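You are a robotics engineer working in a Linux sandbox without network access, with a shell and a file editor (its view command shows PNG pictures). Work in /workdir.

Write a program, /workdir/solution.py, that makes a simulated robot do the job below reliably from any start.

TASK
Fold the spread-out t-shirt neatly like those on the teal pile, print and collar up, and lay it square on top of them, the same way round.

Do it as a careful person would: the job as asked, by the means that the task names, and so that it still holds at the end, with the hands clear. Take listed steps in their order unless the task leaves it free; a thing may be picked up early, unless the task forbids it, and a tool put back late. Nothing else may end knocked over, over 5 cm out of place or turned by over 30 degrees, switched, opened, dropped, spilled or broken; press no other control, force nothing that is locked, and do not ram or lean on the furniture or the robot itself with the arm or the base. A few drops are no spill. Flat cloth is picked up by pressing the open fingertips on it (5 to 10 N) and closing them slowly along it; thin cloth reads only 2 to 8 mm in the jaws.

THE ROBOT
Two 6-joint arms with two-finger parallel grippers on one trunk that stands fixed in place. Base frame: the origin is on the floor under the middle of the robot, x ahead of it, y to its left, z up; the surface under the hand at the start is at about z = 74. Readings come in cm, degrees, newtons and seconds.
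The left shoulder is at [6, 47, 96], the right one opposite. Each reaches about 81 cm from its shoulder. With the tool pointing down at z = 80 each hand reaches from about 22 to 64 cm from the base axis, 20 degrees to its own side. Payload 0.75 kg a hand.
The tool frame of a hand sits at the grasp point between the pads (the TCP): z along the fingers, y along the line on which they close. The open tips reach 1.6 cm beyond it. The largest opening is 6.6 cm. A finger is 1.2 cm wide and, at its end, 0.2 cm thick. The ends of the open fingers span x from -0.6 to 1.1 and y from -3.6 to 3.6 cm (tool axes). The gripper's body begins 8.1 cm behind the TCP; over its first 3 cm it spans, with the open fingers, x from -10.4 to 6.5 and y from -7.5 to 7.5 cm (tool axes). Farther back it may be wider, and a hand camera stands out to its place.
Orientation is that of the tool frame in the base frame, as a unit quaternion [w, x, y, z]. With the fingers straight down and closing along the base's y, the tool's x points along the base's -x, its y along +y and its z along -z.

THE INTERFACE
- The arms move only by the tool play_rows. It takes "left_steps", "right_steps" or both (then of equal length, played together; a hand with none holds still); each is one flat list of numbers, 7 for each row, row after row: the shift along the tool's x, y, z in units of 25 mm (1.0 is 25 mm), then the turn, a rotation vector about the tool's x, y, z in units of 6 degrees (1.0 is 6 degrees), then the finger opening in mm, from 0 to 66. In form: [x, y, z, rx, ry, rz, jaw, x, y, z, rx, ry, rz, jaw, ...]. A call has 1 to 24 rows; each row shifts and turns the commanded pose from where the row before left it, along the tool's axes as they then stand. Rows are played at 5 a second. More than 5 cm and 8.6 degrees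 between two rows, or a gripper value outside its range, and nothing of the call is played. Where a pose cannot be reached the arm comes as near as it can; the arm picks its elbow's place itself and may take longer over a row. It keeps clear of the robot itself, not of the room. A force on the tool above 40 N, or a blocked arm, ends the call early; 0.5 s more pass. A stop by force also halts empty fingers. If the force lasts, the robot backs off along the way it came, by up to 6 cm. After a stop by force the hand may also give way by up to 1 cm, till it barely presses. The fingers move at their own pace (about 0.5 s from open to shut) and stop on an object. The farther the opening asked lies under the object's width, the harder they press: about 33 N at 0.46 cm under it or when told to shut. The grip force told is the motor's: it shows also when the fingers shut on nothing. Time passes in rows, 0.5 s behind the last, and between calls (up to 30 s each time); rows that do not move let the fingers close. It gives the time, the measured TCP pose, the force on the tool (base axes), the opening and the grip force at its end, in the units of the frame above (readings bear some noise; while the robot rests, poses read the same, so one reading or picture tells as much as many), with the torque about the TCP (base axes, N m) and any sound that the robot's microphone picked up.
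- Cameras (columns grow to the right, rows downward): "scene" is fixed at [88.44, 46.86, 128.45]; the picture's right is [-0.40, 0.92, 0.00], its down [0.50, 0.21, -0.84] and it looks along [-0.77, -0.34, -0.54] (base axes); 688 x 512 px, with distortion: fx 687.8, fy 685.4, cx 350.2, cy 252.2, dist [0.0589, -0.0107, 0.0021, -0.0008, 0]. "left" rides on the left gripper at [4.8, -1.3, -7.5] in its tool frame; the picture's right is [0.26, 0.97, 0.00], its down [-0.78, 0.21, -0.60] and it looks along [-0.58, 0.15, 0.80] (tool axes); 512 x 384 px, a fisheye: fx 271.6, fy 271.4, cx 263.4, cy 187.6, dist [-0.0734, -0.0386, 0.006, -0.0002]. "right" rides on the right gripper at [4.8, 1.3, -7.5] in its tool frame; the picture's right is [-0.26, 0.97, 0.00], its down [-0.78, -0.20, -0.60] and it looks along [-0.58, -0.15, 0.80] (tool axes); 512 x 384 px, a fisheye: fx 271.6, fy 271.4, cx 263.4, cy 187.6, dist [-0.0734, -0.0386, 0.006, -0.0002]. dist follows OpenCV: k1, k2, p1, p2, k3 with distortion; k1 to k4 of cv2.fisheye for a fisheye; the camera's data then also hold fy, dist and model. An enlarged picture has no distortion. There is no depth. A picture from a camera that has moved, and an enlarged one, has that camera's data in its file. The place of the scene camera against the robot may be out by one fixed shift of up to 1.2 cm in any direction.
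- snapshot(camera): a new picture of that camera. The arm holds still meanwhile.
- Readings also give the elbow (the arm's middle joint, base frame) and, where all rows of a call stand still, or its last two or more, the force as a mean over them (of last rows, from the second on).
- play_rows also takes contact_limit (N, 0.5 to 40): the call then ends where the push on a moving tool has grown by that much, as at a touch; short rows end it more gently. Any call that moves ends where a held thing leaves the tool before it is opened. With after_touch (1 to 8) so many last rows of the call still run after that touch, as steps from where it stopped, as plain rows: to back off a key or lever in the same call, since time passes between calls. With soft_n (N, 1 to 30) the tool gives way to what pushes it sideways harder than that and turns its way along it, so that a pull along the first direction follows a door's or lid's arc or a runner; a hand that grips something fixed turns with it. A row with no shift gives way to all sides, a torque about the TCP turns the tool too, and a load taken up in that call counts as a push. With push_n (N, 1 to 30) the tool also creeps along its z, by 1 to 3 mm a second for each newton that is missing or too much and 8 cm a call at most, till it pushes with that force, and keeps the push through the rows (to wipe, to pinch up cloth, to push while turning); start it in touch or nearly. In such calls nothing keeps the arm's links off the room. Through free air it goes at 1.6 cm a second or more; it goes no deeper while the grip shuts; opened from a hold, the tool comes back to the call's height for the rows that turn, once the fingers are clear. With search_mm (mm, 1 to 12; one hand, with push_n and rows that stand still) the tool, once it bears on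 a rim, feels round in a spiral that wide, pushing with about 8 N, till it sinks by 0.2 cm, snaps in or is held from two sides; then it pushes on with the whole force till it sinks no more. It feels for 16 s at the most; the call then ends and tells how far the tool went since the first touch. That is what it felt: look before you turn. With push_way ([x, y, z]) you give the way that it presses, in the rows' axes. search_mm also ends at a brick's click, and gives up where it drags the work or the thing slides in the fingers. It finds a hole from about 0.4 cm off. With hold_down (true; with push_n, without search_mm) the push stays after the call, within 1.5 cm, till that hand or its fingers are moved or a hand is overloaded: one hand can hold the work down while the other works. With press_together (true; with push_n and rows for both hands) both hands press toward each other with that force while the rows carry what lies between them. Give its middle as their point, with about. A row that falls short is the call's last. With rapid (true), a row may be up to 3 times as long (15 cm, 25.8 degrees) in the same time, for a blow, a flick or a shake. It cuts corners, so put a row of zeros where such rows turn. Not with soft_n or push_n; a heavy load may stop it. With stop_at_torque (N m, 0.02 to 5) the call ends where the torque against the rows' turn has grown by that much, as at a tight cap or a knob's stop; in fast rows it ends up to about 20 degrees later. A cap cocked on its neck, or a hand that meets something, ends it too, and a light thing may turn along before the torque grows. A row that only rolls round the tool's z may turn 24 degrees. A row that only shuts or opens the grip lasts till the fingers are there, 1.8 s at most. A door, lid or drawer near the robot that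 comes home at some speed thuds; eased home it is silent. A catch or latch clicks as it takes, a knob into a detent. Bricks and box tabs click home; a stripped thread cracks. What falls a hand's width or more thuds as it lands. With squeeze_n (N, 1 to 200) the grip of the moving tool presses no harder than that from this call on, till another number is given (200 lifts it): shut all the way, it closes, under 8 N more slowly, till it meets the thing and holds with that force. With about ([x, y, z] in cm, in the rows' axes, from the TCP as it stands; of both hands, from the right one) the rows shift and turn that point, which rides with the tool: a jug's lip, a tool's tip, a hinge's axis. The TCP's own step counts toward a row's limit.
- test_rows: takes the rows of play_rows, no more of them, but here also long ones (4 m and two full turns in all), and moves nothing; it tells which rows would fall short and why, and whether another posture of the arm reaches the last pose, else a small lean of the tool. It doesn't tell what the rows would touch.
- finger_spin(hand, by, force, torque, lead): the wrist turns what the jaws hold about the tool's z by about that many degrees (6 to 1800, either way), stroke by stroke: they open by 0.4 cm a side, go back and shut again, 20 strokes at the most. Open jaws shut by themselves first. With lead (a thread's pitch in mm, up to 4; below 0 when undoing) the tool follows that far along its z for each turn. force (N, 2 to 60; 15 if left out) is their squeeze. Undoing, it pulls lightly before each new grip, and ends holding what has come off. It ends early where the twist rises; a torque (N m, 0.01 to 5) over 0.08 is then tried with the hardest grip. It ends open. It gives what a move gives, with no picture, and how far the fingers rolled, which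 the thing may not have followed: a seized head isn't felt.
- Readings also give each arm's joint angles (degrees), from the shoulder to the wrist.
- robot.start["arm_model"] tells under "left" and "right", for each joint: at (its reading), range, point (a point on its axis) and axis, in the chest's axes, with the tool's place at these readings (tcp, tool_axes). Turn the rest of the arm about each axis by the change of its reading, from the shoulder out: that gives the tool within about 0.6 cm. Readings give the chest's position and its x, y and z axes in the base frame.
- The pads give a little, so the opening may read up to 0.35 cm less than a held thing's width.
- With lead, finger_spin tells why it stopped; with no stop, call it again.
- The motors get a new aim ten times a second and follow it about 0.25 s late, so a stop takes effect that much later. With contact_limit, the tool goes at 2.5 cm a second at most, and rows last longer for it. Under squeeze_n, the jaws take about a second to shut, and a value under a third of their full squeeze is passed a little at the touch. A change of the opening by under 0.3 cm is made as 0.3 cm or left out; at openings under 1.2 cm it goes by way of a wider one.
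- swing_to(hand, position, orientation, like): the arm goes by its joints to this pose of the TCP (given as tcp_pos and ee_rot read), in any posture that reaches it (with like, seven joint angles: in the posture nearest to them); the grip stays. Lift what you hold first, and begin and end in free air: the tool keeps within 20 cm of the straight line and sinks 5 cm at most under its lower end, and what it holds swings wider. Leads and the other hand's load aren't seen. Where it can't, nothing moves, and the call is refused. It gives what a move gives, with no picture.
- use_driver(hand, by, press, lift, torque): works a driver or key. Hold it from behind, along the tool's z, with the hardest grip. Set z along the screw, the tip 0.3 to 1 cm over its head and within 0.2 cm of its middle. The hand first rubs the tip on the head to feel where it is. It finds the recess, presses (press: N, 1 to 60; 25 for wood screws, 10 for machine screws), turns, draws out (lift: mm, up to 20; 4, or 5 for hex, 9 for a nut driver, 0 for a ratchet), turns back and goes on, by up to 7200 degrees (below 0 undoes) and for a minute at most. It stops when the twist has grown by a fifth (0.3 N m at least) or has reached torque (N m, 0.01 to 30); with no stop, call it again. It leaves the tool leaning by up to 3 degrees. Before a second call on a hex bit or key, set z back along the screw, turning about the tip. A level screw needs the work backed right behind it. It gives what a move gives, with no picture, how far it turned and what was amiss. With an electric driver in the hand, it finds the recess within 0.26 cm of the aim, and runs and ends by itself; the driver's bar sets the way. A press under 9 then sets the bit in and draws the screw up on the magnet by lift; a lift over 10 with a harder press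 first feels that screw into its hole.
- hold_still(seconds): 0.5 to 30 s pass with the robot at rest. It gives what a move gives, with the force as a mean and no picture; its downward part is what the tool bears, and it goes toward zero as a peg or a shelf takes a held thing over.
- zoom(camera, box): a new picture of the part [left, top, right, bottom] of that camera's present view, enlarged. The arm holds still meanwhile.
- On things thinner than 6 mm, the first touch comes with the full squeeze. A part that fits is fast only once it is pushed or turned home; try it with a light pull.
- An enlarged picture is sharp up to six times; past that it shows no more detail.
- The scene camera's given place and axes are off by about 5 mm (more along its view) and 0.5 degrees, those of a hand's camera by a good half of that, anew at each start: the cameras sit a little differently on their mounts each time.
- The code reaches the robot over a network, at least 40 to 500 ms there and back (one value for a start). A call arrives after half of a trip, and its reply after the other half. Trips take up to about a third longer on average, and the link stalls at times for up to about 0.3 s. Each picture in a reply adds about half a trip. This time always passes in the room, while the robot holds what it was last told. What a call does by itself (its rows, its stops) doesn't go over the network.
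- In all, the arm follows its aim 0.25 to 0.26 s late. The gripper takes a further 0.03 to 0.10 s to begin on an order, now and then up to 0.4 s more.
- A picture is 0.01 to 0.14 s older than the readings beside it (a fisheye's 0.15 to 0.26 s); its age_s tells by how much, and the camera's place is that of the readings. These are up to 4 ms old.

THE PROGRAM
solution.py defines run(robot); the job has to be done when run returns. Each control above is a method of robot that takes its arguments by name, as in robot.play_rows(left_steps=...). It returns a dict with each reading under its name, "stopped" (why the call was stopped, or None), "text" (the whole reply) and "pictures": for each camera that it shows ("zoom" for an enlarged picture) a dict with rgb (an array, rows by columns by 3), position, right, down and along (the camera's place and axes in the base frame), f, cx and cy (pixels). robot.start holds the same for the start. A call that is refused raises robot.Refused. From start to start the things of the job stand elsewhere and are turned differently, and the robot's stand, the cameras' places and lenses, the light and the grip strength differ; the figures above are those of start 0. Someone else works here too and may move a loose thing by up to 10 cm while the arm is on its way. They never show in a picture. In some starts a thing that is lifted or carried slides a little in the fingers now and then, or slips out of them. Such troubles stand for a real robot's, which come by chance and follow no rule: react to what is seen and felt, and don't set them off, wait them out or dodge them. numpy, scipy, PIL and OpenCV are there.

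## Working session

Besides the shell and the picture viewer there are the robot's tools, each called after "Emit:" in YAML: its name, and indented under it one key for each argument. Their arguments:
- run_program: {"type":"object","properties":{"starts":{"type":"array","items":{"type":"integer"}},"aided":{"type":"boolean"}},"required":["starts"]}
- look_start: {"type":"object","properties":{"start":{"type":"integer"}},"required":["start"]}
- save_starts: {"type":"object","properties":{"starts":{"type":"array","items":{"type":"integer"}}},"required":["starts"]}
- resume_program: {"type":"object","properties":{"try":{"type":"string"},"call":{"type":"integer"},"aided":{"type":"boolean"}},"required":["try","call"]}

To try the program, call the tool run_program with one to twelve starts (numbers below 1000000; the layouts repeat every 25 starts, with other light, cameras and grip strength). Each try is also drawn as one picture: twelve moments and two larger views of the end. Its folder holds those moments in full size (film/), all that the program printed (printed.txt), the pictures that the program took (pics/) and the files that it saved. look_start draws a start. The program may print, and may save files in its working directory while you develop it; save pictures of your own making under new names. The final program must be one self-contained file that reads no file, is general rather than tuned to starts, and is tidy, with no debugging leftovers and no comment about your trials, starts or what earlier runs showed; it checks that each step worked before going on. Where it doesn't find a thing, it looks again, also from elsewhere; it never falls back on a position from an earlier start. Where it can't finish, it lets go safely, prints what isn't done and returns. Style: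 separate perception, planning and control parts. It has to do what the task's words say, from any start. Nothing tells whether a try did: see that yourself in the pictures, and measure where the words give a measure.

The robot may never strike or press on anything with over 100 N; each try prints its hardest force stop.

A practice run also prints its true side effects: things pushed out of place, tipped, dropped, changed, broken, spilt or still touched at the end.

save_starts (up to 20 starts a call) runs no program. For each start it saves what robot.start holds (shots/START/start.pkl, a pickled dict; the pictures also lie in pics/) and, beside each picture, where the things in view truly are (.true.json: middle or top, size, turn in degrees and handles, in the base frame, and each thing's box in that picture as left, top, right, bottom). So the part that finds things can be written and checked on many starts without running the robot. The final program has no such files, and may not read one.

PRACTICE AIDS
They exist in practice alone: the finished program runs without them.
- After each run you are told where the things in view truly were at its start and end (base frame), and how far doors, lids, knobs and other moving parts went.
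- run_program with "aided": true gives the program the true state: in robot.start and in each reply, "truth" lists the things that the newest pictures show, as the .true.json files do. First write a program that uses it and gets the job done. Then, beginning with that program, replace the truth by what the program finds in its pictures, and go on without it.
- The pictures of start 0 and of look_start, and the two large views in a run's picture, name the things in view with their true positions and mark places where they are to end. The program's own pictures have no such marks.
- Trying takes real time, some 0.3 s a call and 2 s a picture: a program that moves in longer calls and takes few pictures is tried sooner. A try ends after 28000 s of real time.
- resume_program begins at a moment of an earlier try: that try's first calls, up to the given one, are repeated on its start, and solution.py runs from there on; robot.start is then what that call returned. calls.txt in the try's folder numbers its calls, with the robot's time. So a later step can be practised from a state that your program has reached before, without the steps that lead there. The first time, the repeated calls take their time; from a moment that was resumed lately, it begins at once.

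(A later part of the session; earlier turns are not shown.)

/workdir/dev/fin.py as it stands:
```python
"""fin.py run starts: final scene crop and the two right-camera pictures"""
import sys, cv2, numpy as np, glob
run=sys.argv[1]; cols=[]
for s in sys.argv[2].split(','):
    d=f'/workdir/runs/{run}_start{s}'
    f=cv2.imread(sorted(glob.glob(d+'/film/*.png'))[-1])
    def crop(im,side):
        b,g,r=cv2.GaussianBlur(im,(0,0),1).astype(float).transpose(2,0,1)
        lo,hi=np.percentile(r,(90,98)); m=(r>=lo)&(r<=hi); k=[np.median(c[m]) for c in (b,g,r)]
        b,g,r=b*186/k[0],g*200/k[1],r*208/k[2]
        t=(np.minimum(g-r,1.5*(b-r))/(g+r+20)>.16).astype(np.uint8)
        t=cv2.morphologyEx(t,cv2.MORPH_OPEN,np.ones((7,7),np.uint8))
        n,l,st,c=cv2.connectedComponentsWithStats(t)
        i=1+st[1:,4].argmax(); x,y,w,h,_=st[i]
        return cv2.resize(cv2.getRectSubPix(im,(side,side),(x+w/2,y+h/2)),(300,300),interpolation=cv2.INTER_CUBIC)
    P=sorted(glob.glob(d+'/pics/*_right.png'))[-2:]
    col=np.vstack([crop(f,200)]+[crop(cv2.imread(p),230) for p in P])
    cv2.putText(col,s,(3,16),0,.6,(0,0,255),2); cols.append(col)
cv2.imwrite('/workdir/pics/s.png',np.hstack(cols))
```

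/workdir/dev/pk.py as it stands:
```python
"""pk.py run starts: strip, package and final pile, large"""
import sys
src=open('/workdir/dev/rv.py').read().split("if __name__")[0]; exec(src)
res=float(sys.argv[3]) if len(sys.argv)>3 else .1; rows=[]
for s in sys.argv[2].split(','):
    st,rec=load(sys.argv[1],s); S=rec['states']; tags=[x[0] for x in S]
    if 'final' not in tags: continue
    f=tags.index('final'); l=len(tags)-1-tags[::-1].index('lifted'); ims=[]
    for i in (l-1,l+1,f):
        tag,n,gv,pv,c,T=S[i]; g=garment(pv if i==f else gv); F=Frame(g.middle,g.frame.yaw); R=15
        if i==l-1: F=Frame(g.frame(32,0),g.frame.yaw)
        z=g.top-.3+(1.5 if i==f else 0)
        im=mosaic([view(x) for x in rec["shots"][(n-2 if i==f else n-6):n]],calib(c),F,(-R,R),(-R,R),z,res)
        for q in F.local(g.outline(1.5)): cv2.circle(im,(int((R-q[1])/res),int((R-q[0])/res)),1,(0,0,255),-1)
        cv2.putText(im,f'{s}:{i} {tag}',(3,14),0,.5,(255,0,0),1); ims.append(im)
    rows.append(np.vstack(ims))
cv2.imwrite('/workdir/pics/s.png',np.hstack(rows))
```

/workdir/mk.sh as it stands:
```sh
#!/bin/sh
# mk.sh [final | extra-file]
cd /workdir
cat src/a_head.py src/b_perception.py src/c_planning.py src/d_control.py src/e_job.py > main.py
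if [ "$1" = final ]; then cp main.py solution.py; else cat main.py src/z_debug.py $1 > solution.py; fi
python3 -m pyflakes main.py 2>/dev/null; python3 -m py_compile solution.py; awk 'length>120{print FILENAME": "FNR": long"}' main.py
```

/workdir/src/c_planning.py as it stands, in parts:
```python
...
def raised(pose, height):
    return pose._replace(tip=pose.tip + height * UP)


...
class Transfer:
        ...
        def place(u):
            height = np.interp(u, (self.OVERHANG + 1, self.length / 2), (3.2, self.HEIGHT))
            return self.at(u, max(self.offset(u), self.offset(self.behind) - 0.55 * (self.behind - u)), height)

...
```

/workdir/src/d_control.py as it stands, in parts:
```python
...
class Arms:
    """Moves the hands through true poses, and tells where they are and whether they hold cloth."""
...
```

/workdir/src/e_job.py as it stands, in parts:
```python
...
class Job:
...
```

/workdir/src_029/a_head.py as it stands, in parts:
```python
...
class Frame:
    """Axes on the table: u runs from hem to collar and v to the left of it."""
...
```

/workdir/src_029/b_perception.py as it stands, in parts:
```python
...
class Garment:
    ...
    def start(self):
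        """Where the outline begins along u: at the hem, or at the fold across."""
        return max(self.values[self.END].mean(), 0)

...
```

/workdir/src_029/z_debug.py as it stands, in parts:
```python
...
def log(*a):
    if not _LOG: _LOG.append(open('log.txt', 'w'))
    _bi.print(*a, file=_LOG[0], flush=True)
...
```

```bash
cd /workdir && cat > dev/inj.py <<'E'

# fault injection: (site, nth call from it, hand, share of rows)
_FAULTS = {33.24: ('fold_side', 0, 'left', .45), 33.12: ('fold_side', 0, 'right', .45), 42.73: ('fold_side', 1, 'left', .3),
           39.48: ('fold_side', 1, 'right', .75), 41.87: ('fold_across', 0, 'left', .6), 38.13: ('fold_across', 1, 'right', .6),
           34.11: ('take_up', 0, 'left', .6), 35.16: ('draw', 0, 'right', .4), 35.39: ('draw', 0, 'left', .8),
           35.87: ('draw', 1, 'right', .7), 40.51: ('draw', 2, 'left', .4), 36.91: ('belief',)}
_F = {}
_call0 = Arms._call
def _call(self, batch, options):
    import sys
    f = sys._getframe(1); names = []
    while f: names.append(f.f_code.co_name); f = f.f_back
    site = None
    if names[1] == 'follow':
        if names[2] == 'carry': site = names[3]
        elif names[2] == 'draw': site = 'draw'
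    fault = _F.get('fault')
    if fault and site == fault[0]:
        _F['n'] = _F.get('n', -1) + 1
        if _F['n'] == fault[1]:
            k = max(int(round(fault[3] * len(batch))), 1); hand = fault[2]
            _call0(self, batch[:k], options); last = batch[k - 1]
            log('    >> INJECT', fault, 'row', k, 'of', len(batch))
            _call0(self, [{**last, hand: last[hand]._replace(jaw=22)}] * 5, {})
            _call0(self, [{**last, hand: raised(last[hand], 1.)}] * 4, {})
            return k, 'the held thing left the tool'
    return _call0(self, batch, options)
Arms._call = _call
_fs, _tu = Job.fold_side, Job.take_up
def fold_side(self, side):
    if _F.get('fault') == ('belief',):
        f = self.shirt.frame; self.shirt.place(Frame(f.origin + (-3 * side, 6 * side, 0), f.yaw)); log('    >> INJECT belief')
    _fs(self, side)
def take_up(self):
    if _F.get('fault') == ('belief',):
        f = self.pile.frame; self.pile.place(Frame(f.origin + (5, 3, 0), f.yaw)); log('    >> INJECT pile belief')
    return _tu(self)
Job.fold_side, Job.take_up = fold_side, take_up
_run2 = run
def run(robot):
    x = robot.start['left_tcp_pos'][0]
    k = min(_FAULTS, key=lambda k: abs(k - x))
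    if abs(k - x) < .06: _F['fault'] = _FAULTS[k]
    log('VARIANT', _F)
    _run2(robot)
E
./mk.sh dev/inj.py && python3 dev/mock.py
```

```text
call 39 gap 3.6 low 3.3 [] [29.  0. 77.] [58. -3. 77.]
call 40 gap 1.3 low 7.3 [] [ 45.  33. 108.] [ 40. -22. 108.]
call 43 gap 0.1 low 10.9 [] [27.  8. 83.] [27. -8. 83.]
call 44 gap 0.1 low 4.5 [] [27.  8. 77.] [27. -8. 77.]
call 45 gap 0.1 low 4.1 [] [28.  7. 76.] [28. -7. 76.]
call 46 gap 0.3 low 5.9 [] [28.  7. 78.] [28. -7. 78.]
call 47 gap 0.5 low 7.5 [] [28.  7. 98.] [28. -7. 98.]
call 48 gap 0.0 low 5.6 [] [55.  8. 80.] [55. -8. 80.]
call 53 gap 0.7 low 11.8 [] [40.  7. 84.] [40. -7. 84.]
call 54 gap 0.7 low 5.4 [] [40.  7. 77.] [40. -7. 77.]
call 55 gap 0.7 low 5.0 [] [41.  7. 77.] [41. -7. 77.]
call 56 gap 0.7 low 6.8 [] [41.  7. 79.] [41. -7. 79.]
call 57 gap 0.7 low 8.3 [] [41.  7. 86.] [41. -7. 86.]
call 58 gap 0.7 low 5.4 [] [41.  7. 77.] [41. -7. 77.]
call 59 gap 0.7 low 5.0 [] [42.  7. 77.] [42. -7. 77.]
call 60 gap 0.7 low 6.8 [] [42.  7. 79.] [42. -7. 79.]
call 61 gap 0.7 low 8.6 [] [50. -0. 87.] [ 51. -16.  87.]
Stopped: the shirt doesn't lie print up on the pile. Not done: lay it on the pile.
time 168.90000000000003 calls 71
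call 41 gap 1.3 low 8.7 [] [ 45.  33. 108.] [ 40. -22. 108.]
call 44 gap 0.1 low 10.9 [] [27.  8. 83.] [27. -8. 83.]
call 45 gap 0.1 low 4.5 [] [27.  8. 77.] [27. -8. 77.]
call 46 gap 0.1 low 4.1 [] [28.  7. 76.] [28. -7. 76.]
call 47 gap 0.2 low 5.9 [] [28.  7. 78.] [28. -7. 78.]
call 48 gap 0.6 low 7.5 [] [28.  7. 98.] [28. -7. 98.]
call 49 gap 0.1 low 8.7 [] [55.  8. 80.] [55. -8. 80.]
call 54 gap 0.7 low 11.8 [] [40.  7. 84.] [40. -7. 84.]
call 55 gap 0.7 low 5.4 [] [40.  7. 77.] [40. -7. 77.]
call 56 gap 0.7 low 5.0 [] [41.  7. 77.] [41. -7. 77.]
call 57 gap 0.7 low 6.8 [] [41.  7. 79.] [41. -7. 79.]
call 58 gap 0.7 low 8.3 [] [41.  7. 86.] [41. -7. 86.]
call 59 gap 0.7 low 5.4 [] [41.  7. 77.] [41. -7. 77.]
call 60 gap 0.7 low 5.0 [] [42.  7. 77.] [42. -7. 77.]
call 61 gap 0.7 low 6.8 [] [42.  7. 79.] [42. -7. 79.]
call 62 gap 0.7 low 8.0 [] [45. -6. 87.] [ 46. -21.  87.]
Stopped: the shirt doesn't lie print up on the pile. Not done: lay it on the pile.
time 170.60000000000002 calls 72
```

Emit:
run_program:
  starts: [25,26,27,28,29,30,31,32,33,34,35,36]
  aided: true

```text
start 25: the program ran to its end; ended at 275 s after 158 calls; force stops 0; side effects: none; picture: runs/030_start25/film.png
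truly, at the start (base frame, cm): spread teal t-shirt middle [47.7, 17.6, 74.2], its own corners (two of the hem, then the upper outer ends) [[27.3, -2.3, 74.2], [22.4, 30.6, 74.2], [55.3, 44.2, 74.3], [62.8, -5.7, 74.3]], the middle of its top edge [67.8, 20.6, 74.2], 100% lying open; folded teal t-shirt middle [38.1, -22.5, 77.1], turned -89.0 degrees; folded teal t-shirt middle [38.0, -23.3, 75.0], turned -91.0 degrees
truly, at the end (base frame, cm): spread teal t-shirt middle [36.6, -22.6, 79.3], its own corners (two of the hem, then the upper outer ends) [[45.5, -21.5, 79.2], [44.4, -28.3, 79.1], [39.5, -24.7, 80.0], [38.8, -27.8, 78.7]], the middle of its top edge [48.1, -21.6, 78.6], 29% lying open; folded teal t-shirt middle [38.1, -22.5, 77.1], turned -89.0 degrees; folded teal t-shirt middle [38.0, -23.3, 75.0], turned -91.0 degrees
The shirt is folded and lies on the pile.

start 26: the program ran to its end; ended at 224 s after 158 calls; force stops 0; side effects: none; picture: runs/030_start26/film.png
truly, at the start (base frame, cm): spread teal t-shirt middle [44.8, 14.3, 74.2], its own corners (two of the hem, then the upper outer ends) [[22.1, -2.9, 74.2], [21.2, 30.3, 74.2], [55.6, 39.8, 74.3], [56.9, -10.6, 74.3]], the middle of its top edge [65.1, 14.8, 74.2], 100% lying open; folded teal t-shirt middle [33.1, -27.5, 77.1], turned -89.0 degrees; folded teal t-shirt middle [33.0, -28.3, 75.0], turned -91.0 degrees
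truly, at the end (base frame, cm): spread teal t-shirt middle [32.0, -27.3, 79.4], its own corners (two of the hem, then the upper outer ends) [[40.4, -25.4, 79.2], [40.5, -29.8, 79.0], [34.9, -20.6, 79.7], [35.9, -32.4, 79.1]], the middle of its top edge [43.7, -27.4, 78.3], 27% lying open; folded teal t-shirt middle [33.0, -27.5, 77.1], turned -89.0 degrees; folded teal t-shirt middle [33.0, -28.3, 75.0], turned -91.0 degrees
The shirt is folded and lies on the pile.

start 27: the program ran to its end; ended at 232 s after 159 calls; force stops 0; side effects: none; picture: runs/030_start27/film.png
truly, at the start (base frame, cm): spread teal t-shirt middle [49.1, 15.5, 74.2], its own corners (two of the hem, then the upper outer ends) [[29.5, -5.2, 74.2], [23.2, 27.5, 74.2], [55.7, 42.5, 74.3], [65.1, -7.1, 74.3]], the middle of its top edge [69.0, 19.3, 74.2], 100% lying open; folded teal t-shirt middle [33.1, -27.5, 77.1], turned -89.0 degrees; folded teal t-shirt middle [33.0, -28.3, 75.0], turned -91.0 degrees
truly, at the end (base frame, cm): spread teal t-shirt middle [32.0, -28.0, 79.3], its own corners (two of the hem, then the upper outer ends) [[40.5, -22.3, 79.2], [39.8, -32.1, 79.1], [34.9, -23.7, 79.8], [33.6, -21.8, 80.5]], the middle of its top edge [43.8, -29.3, 78.4], 30% lying open; folded teal t-shirt middle [33.1, -27.5, 77.1], turned -89.0 degrees; folded teal t-shirt middle [33.0, -28.3, 75.0], turned -91.0 degrees
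The shirt is folded and lies on the pile.

start 28: the program ran to its end; ended at 239 s after 159 calls; force stops 0; side effects: none; picture: runs/030_start28/film.png
truly, at the start (base frame, cm): spread teal t-shirt middle [41.2, 14.2, 74.2], its own corners (two of the hem, then the upper outer ends) [[17.9, -2.3, 74.2], [18.2, 31.0, 74.2], [52.9, 39.3, 74.3], [52.5, -11.1, 74.3]], the middle of its top edge [61.5, 14.0, 74.2], 100% lying open; folded teal t-shirt middle [33.1, -27.5, 77.1], turned -89.0 degrees; folded teal t-shirt middle [33.0, -28.3, 75.0], turned -91.0 degrees
truly, at the end (base frame, cm): spread teal t-shirt middle [32.3, -28.1, 79.4], its own corners (two of the hem, then the upper outer ends) [[39.1, -26.4, 79.0], [40.7, -30.9, 79.0], [36.9, -23.4, 79.7], [33.6, -29.8, 78.6]], the middle of its top edge [43.9, -28.6, 78.3], 29% lying open; folded teal t-shirt middle [33.0, -28.3, 75.0], turned -91.0 degrees
The shirt is folded and lies on the pile.

start 29: the program ran to its end; ended at 249 s after 192 calls; force stops 0; side effects: none; picture: runs/030_start29/film.png
truly, at the start (base frame, cm): spread teal t-shirt middle [49.2, 20.3, 74.2], its own corners (two of the hem, then the upper outer ends) [[29.4, -0.2, 74.2], [23.5, 32.6, 74.2], [56.0, 47.2, 74.3], [65.0, -2.5, 74.3]], the middle of its top edge [69.2, 23.9, 74.2], 100% lying open; folded teal t-shirt middle [38.1, -22.5, 77.1], turned -89.0 degrees; folded teal t-shirt middle [38.0, -23.3, 75.0], turned -91.0 degrees
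truly, at the end (base frame, cm): spread teal t-shirt middle [36.2, -22.4, 79.3], its own corners (two of the hem, then the upper outer ends) [[43.6, -19.9, 79.1], [43.3, -23.1, 79.2], [40.2, -16.8, 79.5], [39.3, -25.1, 79.0]], the middle of its top edge [48.1, -22.9, 78.3], 29% lying open; folded teal t-shirt middle [37.7, -22.5, 77.1], turned -89.0 degrees; folded teal t-shirt middle [38.0, -23.3, 75.0], turned -91.0 degrees
The shirt is folded and lies on the pile.

start 30: the program ran to its end; ended at 243 s after 145 calls; force stops 0; side effects: none; picture: runs/030_start30/film.png
truly, at the start (base frame, cm): spread teal t-shirt middle [44.2, 15.2, 74.2], its own corners (two of the hem, then the upper outer ends) [[20.1, 0.0, 74.2], [22.1, 33.2, 74.2], [57.2, 39.6, 74.3], [54.1, -10.7, 74.3]], the middle of its top edge [64.5, 13.9, 74.2], 100% lying open; folded teal t-shirt middle [33.1, -27.5, 77.1], turned -89.0 degrees; folded teal t-shirt middle [33.0, -28.3, 75.0], turned -91.0 degrees
truly, at the end (base frame, cm): spread teal t-shirt middle [27.5, -28.4, 79.0], its own corners (two of the hem, then the upper outer ends) [[45.9, -34.2, 78.4], [44.1, -38.7, 77.9], [22.0, -19.0, 80.4], [25.4, -26.6, 82.8]], the middle of its top edge [22.6, -24.3, 78.9], 33% lying open; folded teal t-shirt middle [33.1, -27.5, 77.1], turned -89.0 degrees; folded teal t-shirt middle [33.0, -28.3, 75.0], turned -91.0 degrees
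Stopped: the shirt doesn't lie print up on the pile. Not done: lay it on the pile.

start 31: the program ran to its end; ended at 225 s after 158 calls; force stops 0; side effects: none; picture: runs/030_start31/film.png
truly, at the start (base frame, cm): spread teal t-shirt middle [49.4, 21.9, 74.2], its own corners (two of the hem, then the upper outer ends) [[24.5, 8.1, 74.2], [28.4, 41.2, 74.2], [63.8, 45.6, 74.3], [57.8, -4.5, 74.3]], the middle of its top edge [69.6, 19.6, 74.2], 100% lying open; folded teal t-shirt middle [38.1, -22.5, 77.1], turned -89.0 degrees; folded teal t-shirt middle [38.0, -23.3, 75.0], turned -91.0 degrees
truly, at the end (base frame, cm): spread teal t-shirt middle [36.6, -22.3, 79.3], its own corners (two of the hem, then the upper outer ends) [[44.6, -20.1, 79.6], [45.3, -24.8, 79.3], [40.9, -17.2, 79.5], [39.2, -24.4, 78.9]], the middle of its top edge [47.8, -22.6, 78.3], 28% lying open; folded teal t-shirt middle [38.0, -22.5, 77.1], turned -88.0 degrees; folded teal t-shirt middle [38.0, -23.3, 75.0], turned -91.0 degrees
The shirt is folded and lies on the pile.

start 32: the program ran to its end; ended at 197 s after 139 calls; force stops 0; side effects: none; picture: runs/030_start32/film.png
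truly, at the start (base frame, cm): spread teal t-shirt middle [42.5, 13.4, 74.2], its own corners (two of the hem, then the upper outer ends) [[19.0, -2.7, 74.2], [19.8, 30.6, 74.2], [54.6, 38.3, 74.3], [53.4, -12.1, 74.3]], the middle of its top edge [62.8, 12.9, 74.2], 100% lying open; folded teal t-shirt middle [33.1, -27.5, 77.1], turned -89.0 degrees; folded teal t-shirt middle [33.0, -28.3, 75.0], turned -91.0 degrees
truly, at the end (base frame, cm): spread teal t-shirt middle [32.3, -28.0, 79.3], its own corners (two of the hem, then the upper outer ends) [[40.0, -26.9, 79.2], [39.6, -30.3, 79.0], [36.9, -22.6, 79.6], [34.9, -31.1, 79.1]], the middle of its top edge [44.1, -28.2, 77.9], 29% lying open; folded teal t-shirt middle [32.3, -27.6, 77.1], turned -89.0 degrees; folded teal t-shirt middle [32.9, -28.3, 75.0], turned -91.0 degrees
The shirt is folded and lies on the pile.

start 33: the program ran to its end; ended at 223 s after 139 calls; force stops 0; side effects: none; picture: runs/030_start33/film.png
truly, at the start (base frame, cm): spread teal t-shirt middle [45.2, 12.0, 74.2], its own corners (two of the hem, then the upper outer ends) [[21.8, -4.3, 74.2], [22.3, 29.0, 74.2], [57.0, 37.1, 74.3], [56.3, -13.4, 74.3]], the middle of its top edge [65.5, 11.7, 74.2], 100% lying open; folded teal t-shirt middle [33.1, -27.5, 77.1], turned -89.0 degrees; folded teal t-shirt middle [33.0, -28.3, 75.0], turned -91.0 degrees
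truly, at the end (base frame, cm): spread teal t-shirt middle [31.3, -28.2, 79.3], its own corners (two of the hem, then the upper outer ends) [[39.4, -26.4, 79.1], [38.6, -30.5, 79.0], [35.5, -22.5, 79.5], [32.8, -31.3, 79.0]], the middle of its top edge [43.5, -28.7, 78.3], 29% lying open; folded teal t-shirt middle [33.1, -27.5, 77.1], turned -89.0 degrees; folded teal t-shirt middle [33.0, -28.3, 75.0], turned -91.0 degrees
The shirt is folded and lies on the pile.

start 34: the program ran to its end; ended at 201 s after 139 calls; force stops 0; side effects: none; picture: runs/030_start34/film.png
truly, at the start (base frame, cm): spread teal t-shirt middle [49.1, 20.3, 74.2], its own corners (two of the hem, then the upper outer ends) [[28.2, 0.9, 74.2], [24.1, 33.9, 74.2], [57.4, 46.7, 74.3], [63.6, -3.4, 74.3]], the middle of its top edge [69.2, 22.8, 74.2], 100% lying open; folded teal t-shirt middle [38.1, -22.5, 77.1], turned -89.0 degrees; folded teal t-shirt middle [38.0, -23.3, 75.0], turned -91.0 degrees
truly, at the end (base frame, cm): spread teal t-shirt middle [36.5, -22.8, 79.4], its own corners (two of the hem, then the upper outer ends) [[44.3, -21.3, 79.1], [43.2, -25.7, 79.3], [41.2, -18.4, 79.5], [37.6, -26.6, 79.0]], the middle of its top edge [48.7, -23.0, 78.3], 28% lying open; folded teal t-shirt middle [38.1, -22.5, 77.1], turned -89.0 degrees; folded teal t-shirt middle [38.0, -23.3, 75.0], turned -91.0 degrees
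The shirt is folded and lies on the pile.

start 35: the program ran to its end; ended at 208 s after 139 calls; force stops 0; side effects: none; picture: runs/030_start35/film.png
truly, at the start (base frame, cm): spread teal t-shirt middle [43.5, 16.8, 74.2], its own corners (two of the hem, then the upper outer ends) [[18.9, 2.4, 74.2], [22.0, 35.6, 74.2], [57.3, 40.9, 74.3], [52.6, -9.4, 74.3]], the middle of its top edge [63.7, 14.9, 74.2], 100% lying open; folded teal t-shirt middle [33.1, -27.5, 77.1], turned -89.0 degrees; folded teal t-shirt middle [33.0, -28.3, 75.0], turned -91.0 degrees
truly, at the end (base frame, cm): spread teal t-shirt middle [31.2, -28.4, 79.4], its own corners (two of the hem, then the upper outer ends) [[38.8, -26.7, 79.1], [38.7, -30.3, 79.0], [35.0, -23.2, 79.5], [32.4, -32.2, 79.1]], the middle of its top edge [43.4, -28.2, 78.3], 28% lying open; folded teal t-shirt middle [32.9, -27.5, 77.1], turned -89.0 degrees; folded teal t-shirt middle [33.0, -28.3, 75.0], turned -91.0 degrees
The shirt is folded and lies on the pile.

start 36: the program ran to its end; ended at 207 s after 164 calls; force stops 0; side effects: none; picture: runs/030_start36/film.png
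truly, at the start (base frame, cm): spread teal t-shirt middle [43.7, 13.2, 74.2], its own corners (two of the hem, then the upper outer ends) [[21.4, -4.6, 74.2], [19.7, 28.7, 74.2], [53.9, 39.0, 74.3], [56.4, -11.4, 74.3]], the middle of its top edge [64.0, 14.2, 74.2], 100% lying open; folded teal t-shirt middle [33.1, -27.5, 77.1], turned -89.0 degrees; folded teal t-shirt middle [33.0, -28.3, 75.0], turned -91.0 degrees
truly, at the end (base frame, cm): spread teal t-shirt middle [36.7, -24.9, 79.1], its own corners (two of the hem, then the upper outer ends) [[44.6, -24.5, 79.0], [44.7, -29.2, 78.8], [40.9, -20.0, 79.9], [38.8, -29.2, 79.0]], the middle of its top edge [46.6, -24.5, 75.8], 27% lying open; folded teal t-shirt middle [33.1, -27.5, 77.1], turned -89.0 degrees; folded teal t-shirt middle [33.0, -28.3, 75.0], turned -91.0 degrees
Stopped: the shirt lies on the pile, but 5.6 cm off it. Not done: lay it on the pile.
```

```bash
cd /workdir && sed -i 's/^        i=1+st\[1:,4\].argmax()/        if n<2: return np.zeros((300,300,3),np.uint8)\n        i=1+st[1:,4].argmax()/' dev/fin.py && python3 dev/pk.py 030 25,26,27,28,29,30 0.1 && cp pics/s.png pics/s_odd.png; python3 dev/pk.py 030 31,32,33,34,35,36 0.1 && cp pics/s.png pics/s_even.png; grep -E "ONPILE|STACK|INJECT" runs/030_start*/log.txt | cut -c10-220; grep -E "agreement|INJECT|STATE" runs/030_start36/log.txt | cut -c1-180;  grep -E "agreement|INJECT|STATE|TRUE|PARCEL" runs/030_start30/log.txt | cut -c1-180
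```

```text
start25/log.txt:    >> INJECT ('fold_side', 0, 'left', 0.45) row 5 of 12
start25/log.txt:   ONPILE centre [-1.5 -0.1] corners [[-11.3, -8.8, 79.5], [-10.8, 9.0, 79.4], [8.9, -9.2, 79.6], [9.9, 8.4, 79.1]] neck [10.   0.7] top 81.3 open 0.29 pile [38.1, -22.5, 77.1] -89.0
start25/log.txt:   STACK out 1.2 print 56 [9.1 1.8]
start26/log.txt:    >> INJECT ('fold_side', 0, 'right', 0.45) row 5 of 12
start26/log.txt:   ONPILE centre [-1.   0.2] corners [[-9.9, -8.1, 80.1], [-9.6, 8.3, 79.6], [9.8, 9.0, 79.8], [10.1, -8.0, 78.9]] neck [10.7 -0.1] top 81.9 open 0.27 pile [33.0, -27.5, 77.1] -89.0
start26/log.txt:   STACK out 1.3 print 45 [9.2 0.1]
start27/log.txt:    >> INJECT ('fold_side', 1, 'left', 0.3) row 4 of 12
start27/log.txt:   ONPILE centre [-1.1 -0.5] corners [[-10.3, -9.9, 79.1], [-10.0, 9.0, 80.9], [9.2, 9.5, 79.5], [10.3, -9.8, 79.2]] neck [10.7 -2. ] top 81.8 open 0.3 pile [33.1, -27.5, 77.1] -89.0
start27/log.txt:   STACK out 2.1 print 51 [ 9.7 -1.1]
start28/log.txt:    >> INJECT ('fold_side', 1, 'right', 0.75) row 9 of 12
start28/log.txt:   ONPILE centre [-0.8 -0.6] corners [[-10.4, -9.3, 79.9], [-9.8, 8.2, 79.8], [9.3, 9.2, 79.1], [10.1, -10.3, 80.5]] neck [10.8 -1.3] top 81.6 open 0.29 pile [33.1, -27.5, 77.1] -89.0
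start28/log.txt:   STACK out 1.9 print 61 [ 9.4 -0.9]
start29/log.txt:    >> INJECT ('fold_across', 0, 'left', 0.6) row 4 of 7
start29/log.txt:   ONPILE centre [-1.5  0.1] corners [[-10.6, -9.1, 79.8], [-10.4, 8.5, 79.7], [9.1, -9.0, 78.8], [9.2, 9.9, 78.9]] neck [10.4 -0.6] top 82.0 open 0.29 pile [37.7, -22.5, 77.1] -89.0
start29/log.txt:   STACK out 1.2 print 54 [ 9.7 -0.2]
start30/log.txt:    >> INJECT ('fold_across', 1, 'right', 0.6) row 11 of 18
start30/log.txt:   ONPILE centre [-5.6 -0.8] corners [[-15.3, -5.7, 80.2], [-11.5, 9.5, 76.9], [9.0, -14.9, 75.1], [14.9, -1.1, 77.3]] neck [-10.4   3.4] top 83.1 open 0.33 pile [33.1, -27.5, 77.1] -89.0
start30/log.txt:   STACK out 5.5 print 0 [-21.6  29. ]
start31/log.txt:    >> INJECT ('take_up', 0, 'left', 0.6) row 5 of 8
start31/log.txt:   ONPILE centre [-1.4  0.2] corners [[-10.7, -8.3, 79.8], [-10.7, 8.8, 80.8], [8.6, 10.2, 80.0], [9.6, -9.4, 79.9]] neck [ 9.8 -0.4] top 81.3 open 0.28 pile [38.0, -22.5, 77.1] -88.0
start31/log.txt:   STACK out 1.1 print 53 [ 8.7 -0.3]
start32/log.txt:    >> INJECT ('draw', 0, 'right', 0.4) row 3 of 7
start32/log.txt:   ONPILE centre [-0.  -0.4] corners [[-9.5, 7.5, 80.1], [-9.0, -9.2, 81.0], [11.3, -9.8, 78.6], [11.3, 8.8, 79.2]] neck [11.8 -0.8] top 81.8 open 0.29 pile [32.3, -27.6, 77.1] -89.0
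start32/log.txt:   STACK out 1.1 print 55 [10.4 -0.4]
start33/log.txt:    >> INJECT ('draw', 0, 'left', 0.8) row 6 of 8
start33/log.txt:   ONPILE centre [-1.8 -0.7] corners [[-11.6, -9.2, 80.5], [-11.1, 7.2, 80.2], [9.3, 8.4, 79.1], [9.5, -10.0, 79.7]] neck [10.4 -1.4] top 81.9 open 0.29 pile [33.1, -27.5, 77.1] -89.0
start33/log.txt:   STACK out 1.6 print 48 [ 9.4 -0.5]
start34/log.txt:    >> INJECT ('draw', 1, 'right', 0.7) row 3 of 4
start34/log.txt:   ONPILE centre [-1.6 -0.3] corners [[-11.0, -8.5, 81.1], [-9.6, 8.8, 81.1], [9.6, -9.9, 79.5], [9.9, 8.5, 78.6]] neck [10.6 -0.7] top 81.8 open 0.28 pile [38.1, -22.5, 77.1] -89.0
start34/log.txt:   STACK out 0.8 print 56 [9.6 0.3]
start35/log.txt:    >> INJECT ('draw', 2, 'left', 0.4) row 1 of 3
start35/log.txt:   ONPILE centre [-1.7 -0.9] corners [[-10.8, -8.9, 80.5], [-10.7, 7.7, 80.2], [9.6, -10.2, 78.3], [10.1, 7.4, 79.6]] neck [10.5 -0.9] top 82.0 open 0.28 pile [32.9, -27.5, 77.1] -89.0
start35/log.txt:   STACK out 1.7 print 53 [ 9.6 -0.8]
start36/log.txt:    >> INJECT belief
start36/log.txt:    >> INJECT belief
start36/log.txt:    >> INJECT pile belief
start36/log.txt:   ONPILE centre [3.6 2.5] corners [[-5.6, -6.2, 80.3], [-5.5, 11.0, 78.8], [14.8, -6.3, 79.2], [14.8, 10.9, 77.0]] neck [13.6  2.8] top 81.7 open 0.27 pile [33.1, -27.5, 77.1] -89.0
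start36/log.txt:   STACK out 4.1 print 53 [9.8 0.4]
STATE survey shots=9 pose=[21.6 12.4  2.8] size=0.999 h=0.3 folds=[ 99.  99.  99.  99. -99. -99.] sup=1.00/1.00 miss=-0.7..0.6 pile=[ 33.8 -28.3] 2.0
    >> INJECT belief
   agreement 0.31
STATE observe shots=18 pose=[21.6 12.4  2.9] size=0.999 h=0.3 folds=[ 99.  99.  99.  99. -99. -99.] sup=1.00/1.00 miss=-0.4..1.0 pile=[ 33.8 -28.3] 1.9
   agreement 0.97
STATE observe shots=27 pose=[39.1 -3.5 60.9] size=0.999 h=0.3 folds=[ 99.  99.  99.  99. -99. -99.] sup=1.00/1.00 miss=-1.1..0.4 pile=[ 33.8 -28.3] 1.7
   agreement 0.99
STATE observe shots=36 pose=[38.  -3.7 61.6] size=0.999 h=1.2 folds=[  9.2   8.   99.   99.  -99.  -99. ] sup=1.00/1.00 miss=-1.4..0.5 pile=[ 33.8 -28.3] 1.7
    >> INJECT belief
   agreement 0.20
STATE observe shots=45 pose=[38.  -3.7 61.6] size=0.999 h=1.2 folds=[  9.1   8.   99.   99.  -99.  -99. ] sup=1.00/1.00 miss=-1.5..0.5 pile=[ 33.7 -28.3] 1.8
   agreement 1.00
STATE observe shots=54 pose=[31.2 -5.4 84. ] size=0.999 h=1.2 folds=[  8.9   8.5  99.   99.  -99.  -99. ] sup=1.00/1.00 miss=-1.6..0.4 pile=[ 33.8 -28.3] 1.8
   agreement 1.00
STATE observe shots=63 pose=[32.5 -6.  80.2] size=0.999 h=1.2 folds=[  9.6  10.3   7.6   6.9 -99.  -99. ] sup=1.00/1.00 miss=-2.2..0.2 pile=[ 33.8 -28.3] 1.8
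   agreement 0.99
STATE observe shots=72 pose=[ 70.9  -1.4 179. ] size=0.999 h=1.2 folds=[  9.    8.1   8.3   8.9 -99.  -99. ] sup=0.98/1.00 miss=-1.5..0.9 pile=[ 33.8 -28.3] 1.7
   agreement 1.00
STATE observe shots=84 pose=[ 24.1  10.4 -20. ] size=0.999 h=2.4 folds=[ 8.7  8.7  9.9  9.  22.6 23.2] sup=1.00/1.00 miss=-0.9..0.5 pile=[ 33.8 -28.3] 1.8
    >> INJECT pile belief
   agreement 0.74
STATE final shots=89 pose=[ 24.1  10.4 -20. ] size=0.999 h=2.4 folds=[ 8.7  8.7  9.9  9.  22.6 23.2] sup=0.00/0.59 miss=0.0..0.0 pile=[ 38.8 -25.3] 1.8
STATE end shots=89 pose=[ 24.1  10.4 -20. ] size=0.999 h=2.4 folds=[ 8.7  8.7  9.9  9.  22.6 23.2] sup=0.00/0.59 miss=0.0..0.0 pile=[ 38.8 -25.3] 1.8
STATE survey shots=9 pose=[22.  16.8 -3.4] size=0.998 h=0.3 folds=[ 99.  99.  99.  99. -99. -99.] sup=1.00/1.00 miss=-0.7..0.4 pile=[ 33.8 -28.4] 2.6
   TRUE [[-0.9, -16.8], [-0.9, 16.4], [33.8, 24.9], [33.7, -25.5], [42.6, -0.4]] top 74.8
   agreement 0.95
STATE observe shots=18 pose=[38.5 -3.4 59.6] size=0.998 h=0.3 folds=[ 99.  99.  99.  99. -99. -99.] sup=1.00/1.00 miss=-1.1..0.5 pile=[ 33.8 -28.4] 2.4
   TRUE [[-0.8, -16.0], [-0.6, 17.1], [33.9, 25.9], [33.9, -24.2], [42.5, 1.1]] top 74.7
   agreement 0.96
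STATE observe shots=27 pose=[38.3 -3.3 53.9] size=0.998 h=1.2 folds=[  7.8   7.2  99.   99.  -99.  -99. ] sup=1.00/1.00 miss=-1.6..0.5 pile=[ 33.7 -28.4] 2.2
   TRUE [[-0.8, -16.4], [0.3, 3.9], [32.2, -5.9], [33.7, -24.6], [42.4, 0.1]] top 76.8
   agreement 0.99
STATE observe shots=36 pose=[31.  -6.1 83.1] size=0.998 h=1.2 folds=[  7.9   8.1  99.   99.  -99.  -99. ] sup=1.00/1.00 miss=-1.8..0.4 pile=[ 33.7 -28.4] 2.5
   TRUE [[-0.3, -16.2], [0.4, 3.0], [32.7, -5.2], [34.1, -24.5], [43.1, 0.6]] top 76.5
   agreement 0.99
STATE observe shots=45 pose=[32.8 -7.1 80.6] size=0.998 h=1.2 folds=[  9.1   9.1   7.3   7.5 -99.  -99. ] sup=1.00/1.00 miss=-2.2..0.4 pile=[ 33.8 -28.4] 2.3
   TRUE [[0.2, 0.2], [0.4, 4.0], [32.7, -1.9], [34.3, 7.4], [42.8, 1.4]] top 76.6
   agreement 1.00
STATE observe shots=54 pose=[ 70.7  -2.5 176.7] size=0.998 h=1.2 folds=[  7.4   8.    9.2   8.8 -99.  -99. ] sup=1.00/1.00 miss=-1.3..1.0 pile=[ 33.7 -28.4] 2.3
   TRUE [[1.9, -2.0], [1.9, 1.7], [34.4, -3.8], [35.8, 5.6], [44.7, 0.2]] top 76.6
   agreement 1.00
   hem spine [41.2 -0.9] -5.6 hem x 59.1 TRUE [[57.8, -1.2], [57.6, -4.8]]
    >> INJECT ('fold_across', 1, 'right', 0.6) row 11 of 18
STATE observe shots=66 pose=[14.2  0.8 -4.1] size=0.998 h=1.8 folds=[10.   7.3  7.   8.9 14.3 22. ] sup=0.86/1.00 miss=-0.9..5.0 pile=[ 33.8 -28.4] 2.4
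   PARCEL at [32.4  1. ] yaw -9.2 L=26.9 W=16.6 out=5.0 print=0
   TRUE [[43.5, 0.8], [43.2, -2.8], [21.0, 9.5], [25.7, 1.9], [11.5, 5.2]] top 79.8
   agreement 0.66
STATE final shots=71 pose=[14.2  0.8 -4.1] size=0.998 h=1.8 folds=[10.   7.3  7.   8.9 14.3 22. ] sup=0.00/0.50 miss=0.0..0.0 pile=[ 33.8 -28.4] 2.4
   PARCEL at [32.4  1. ] yaw -9.2 L=26.9 W=16.6 out=inf print=0
STATE end shots=71 pose=[14.2  0.8 -4.1] size=0.998 h=1.8 folds=[10.   7.3  7.   8.9 14.3 22. ] sup=0.00/0.50 miss=0.0..0.0 pile=[ 33.8 -28.4] 2.4
   PARCEL at [32.4  1. ] yaw -9.2 L=26.9 W=16.6 out=inf print=0
   TRUE [[34.1, -32.6], [32.7, -37.2], [9.2, -19.2], [13.1, -26.5], [10.2, -24.4]] top 83.1
```

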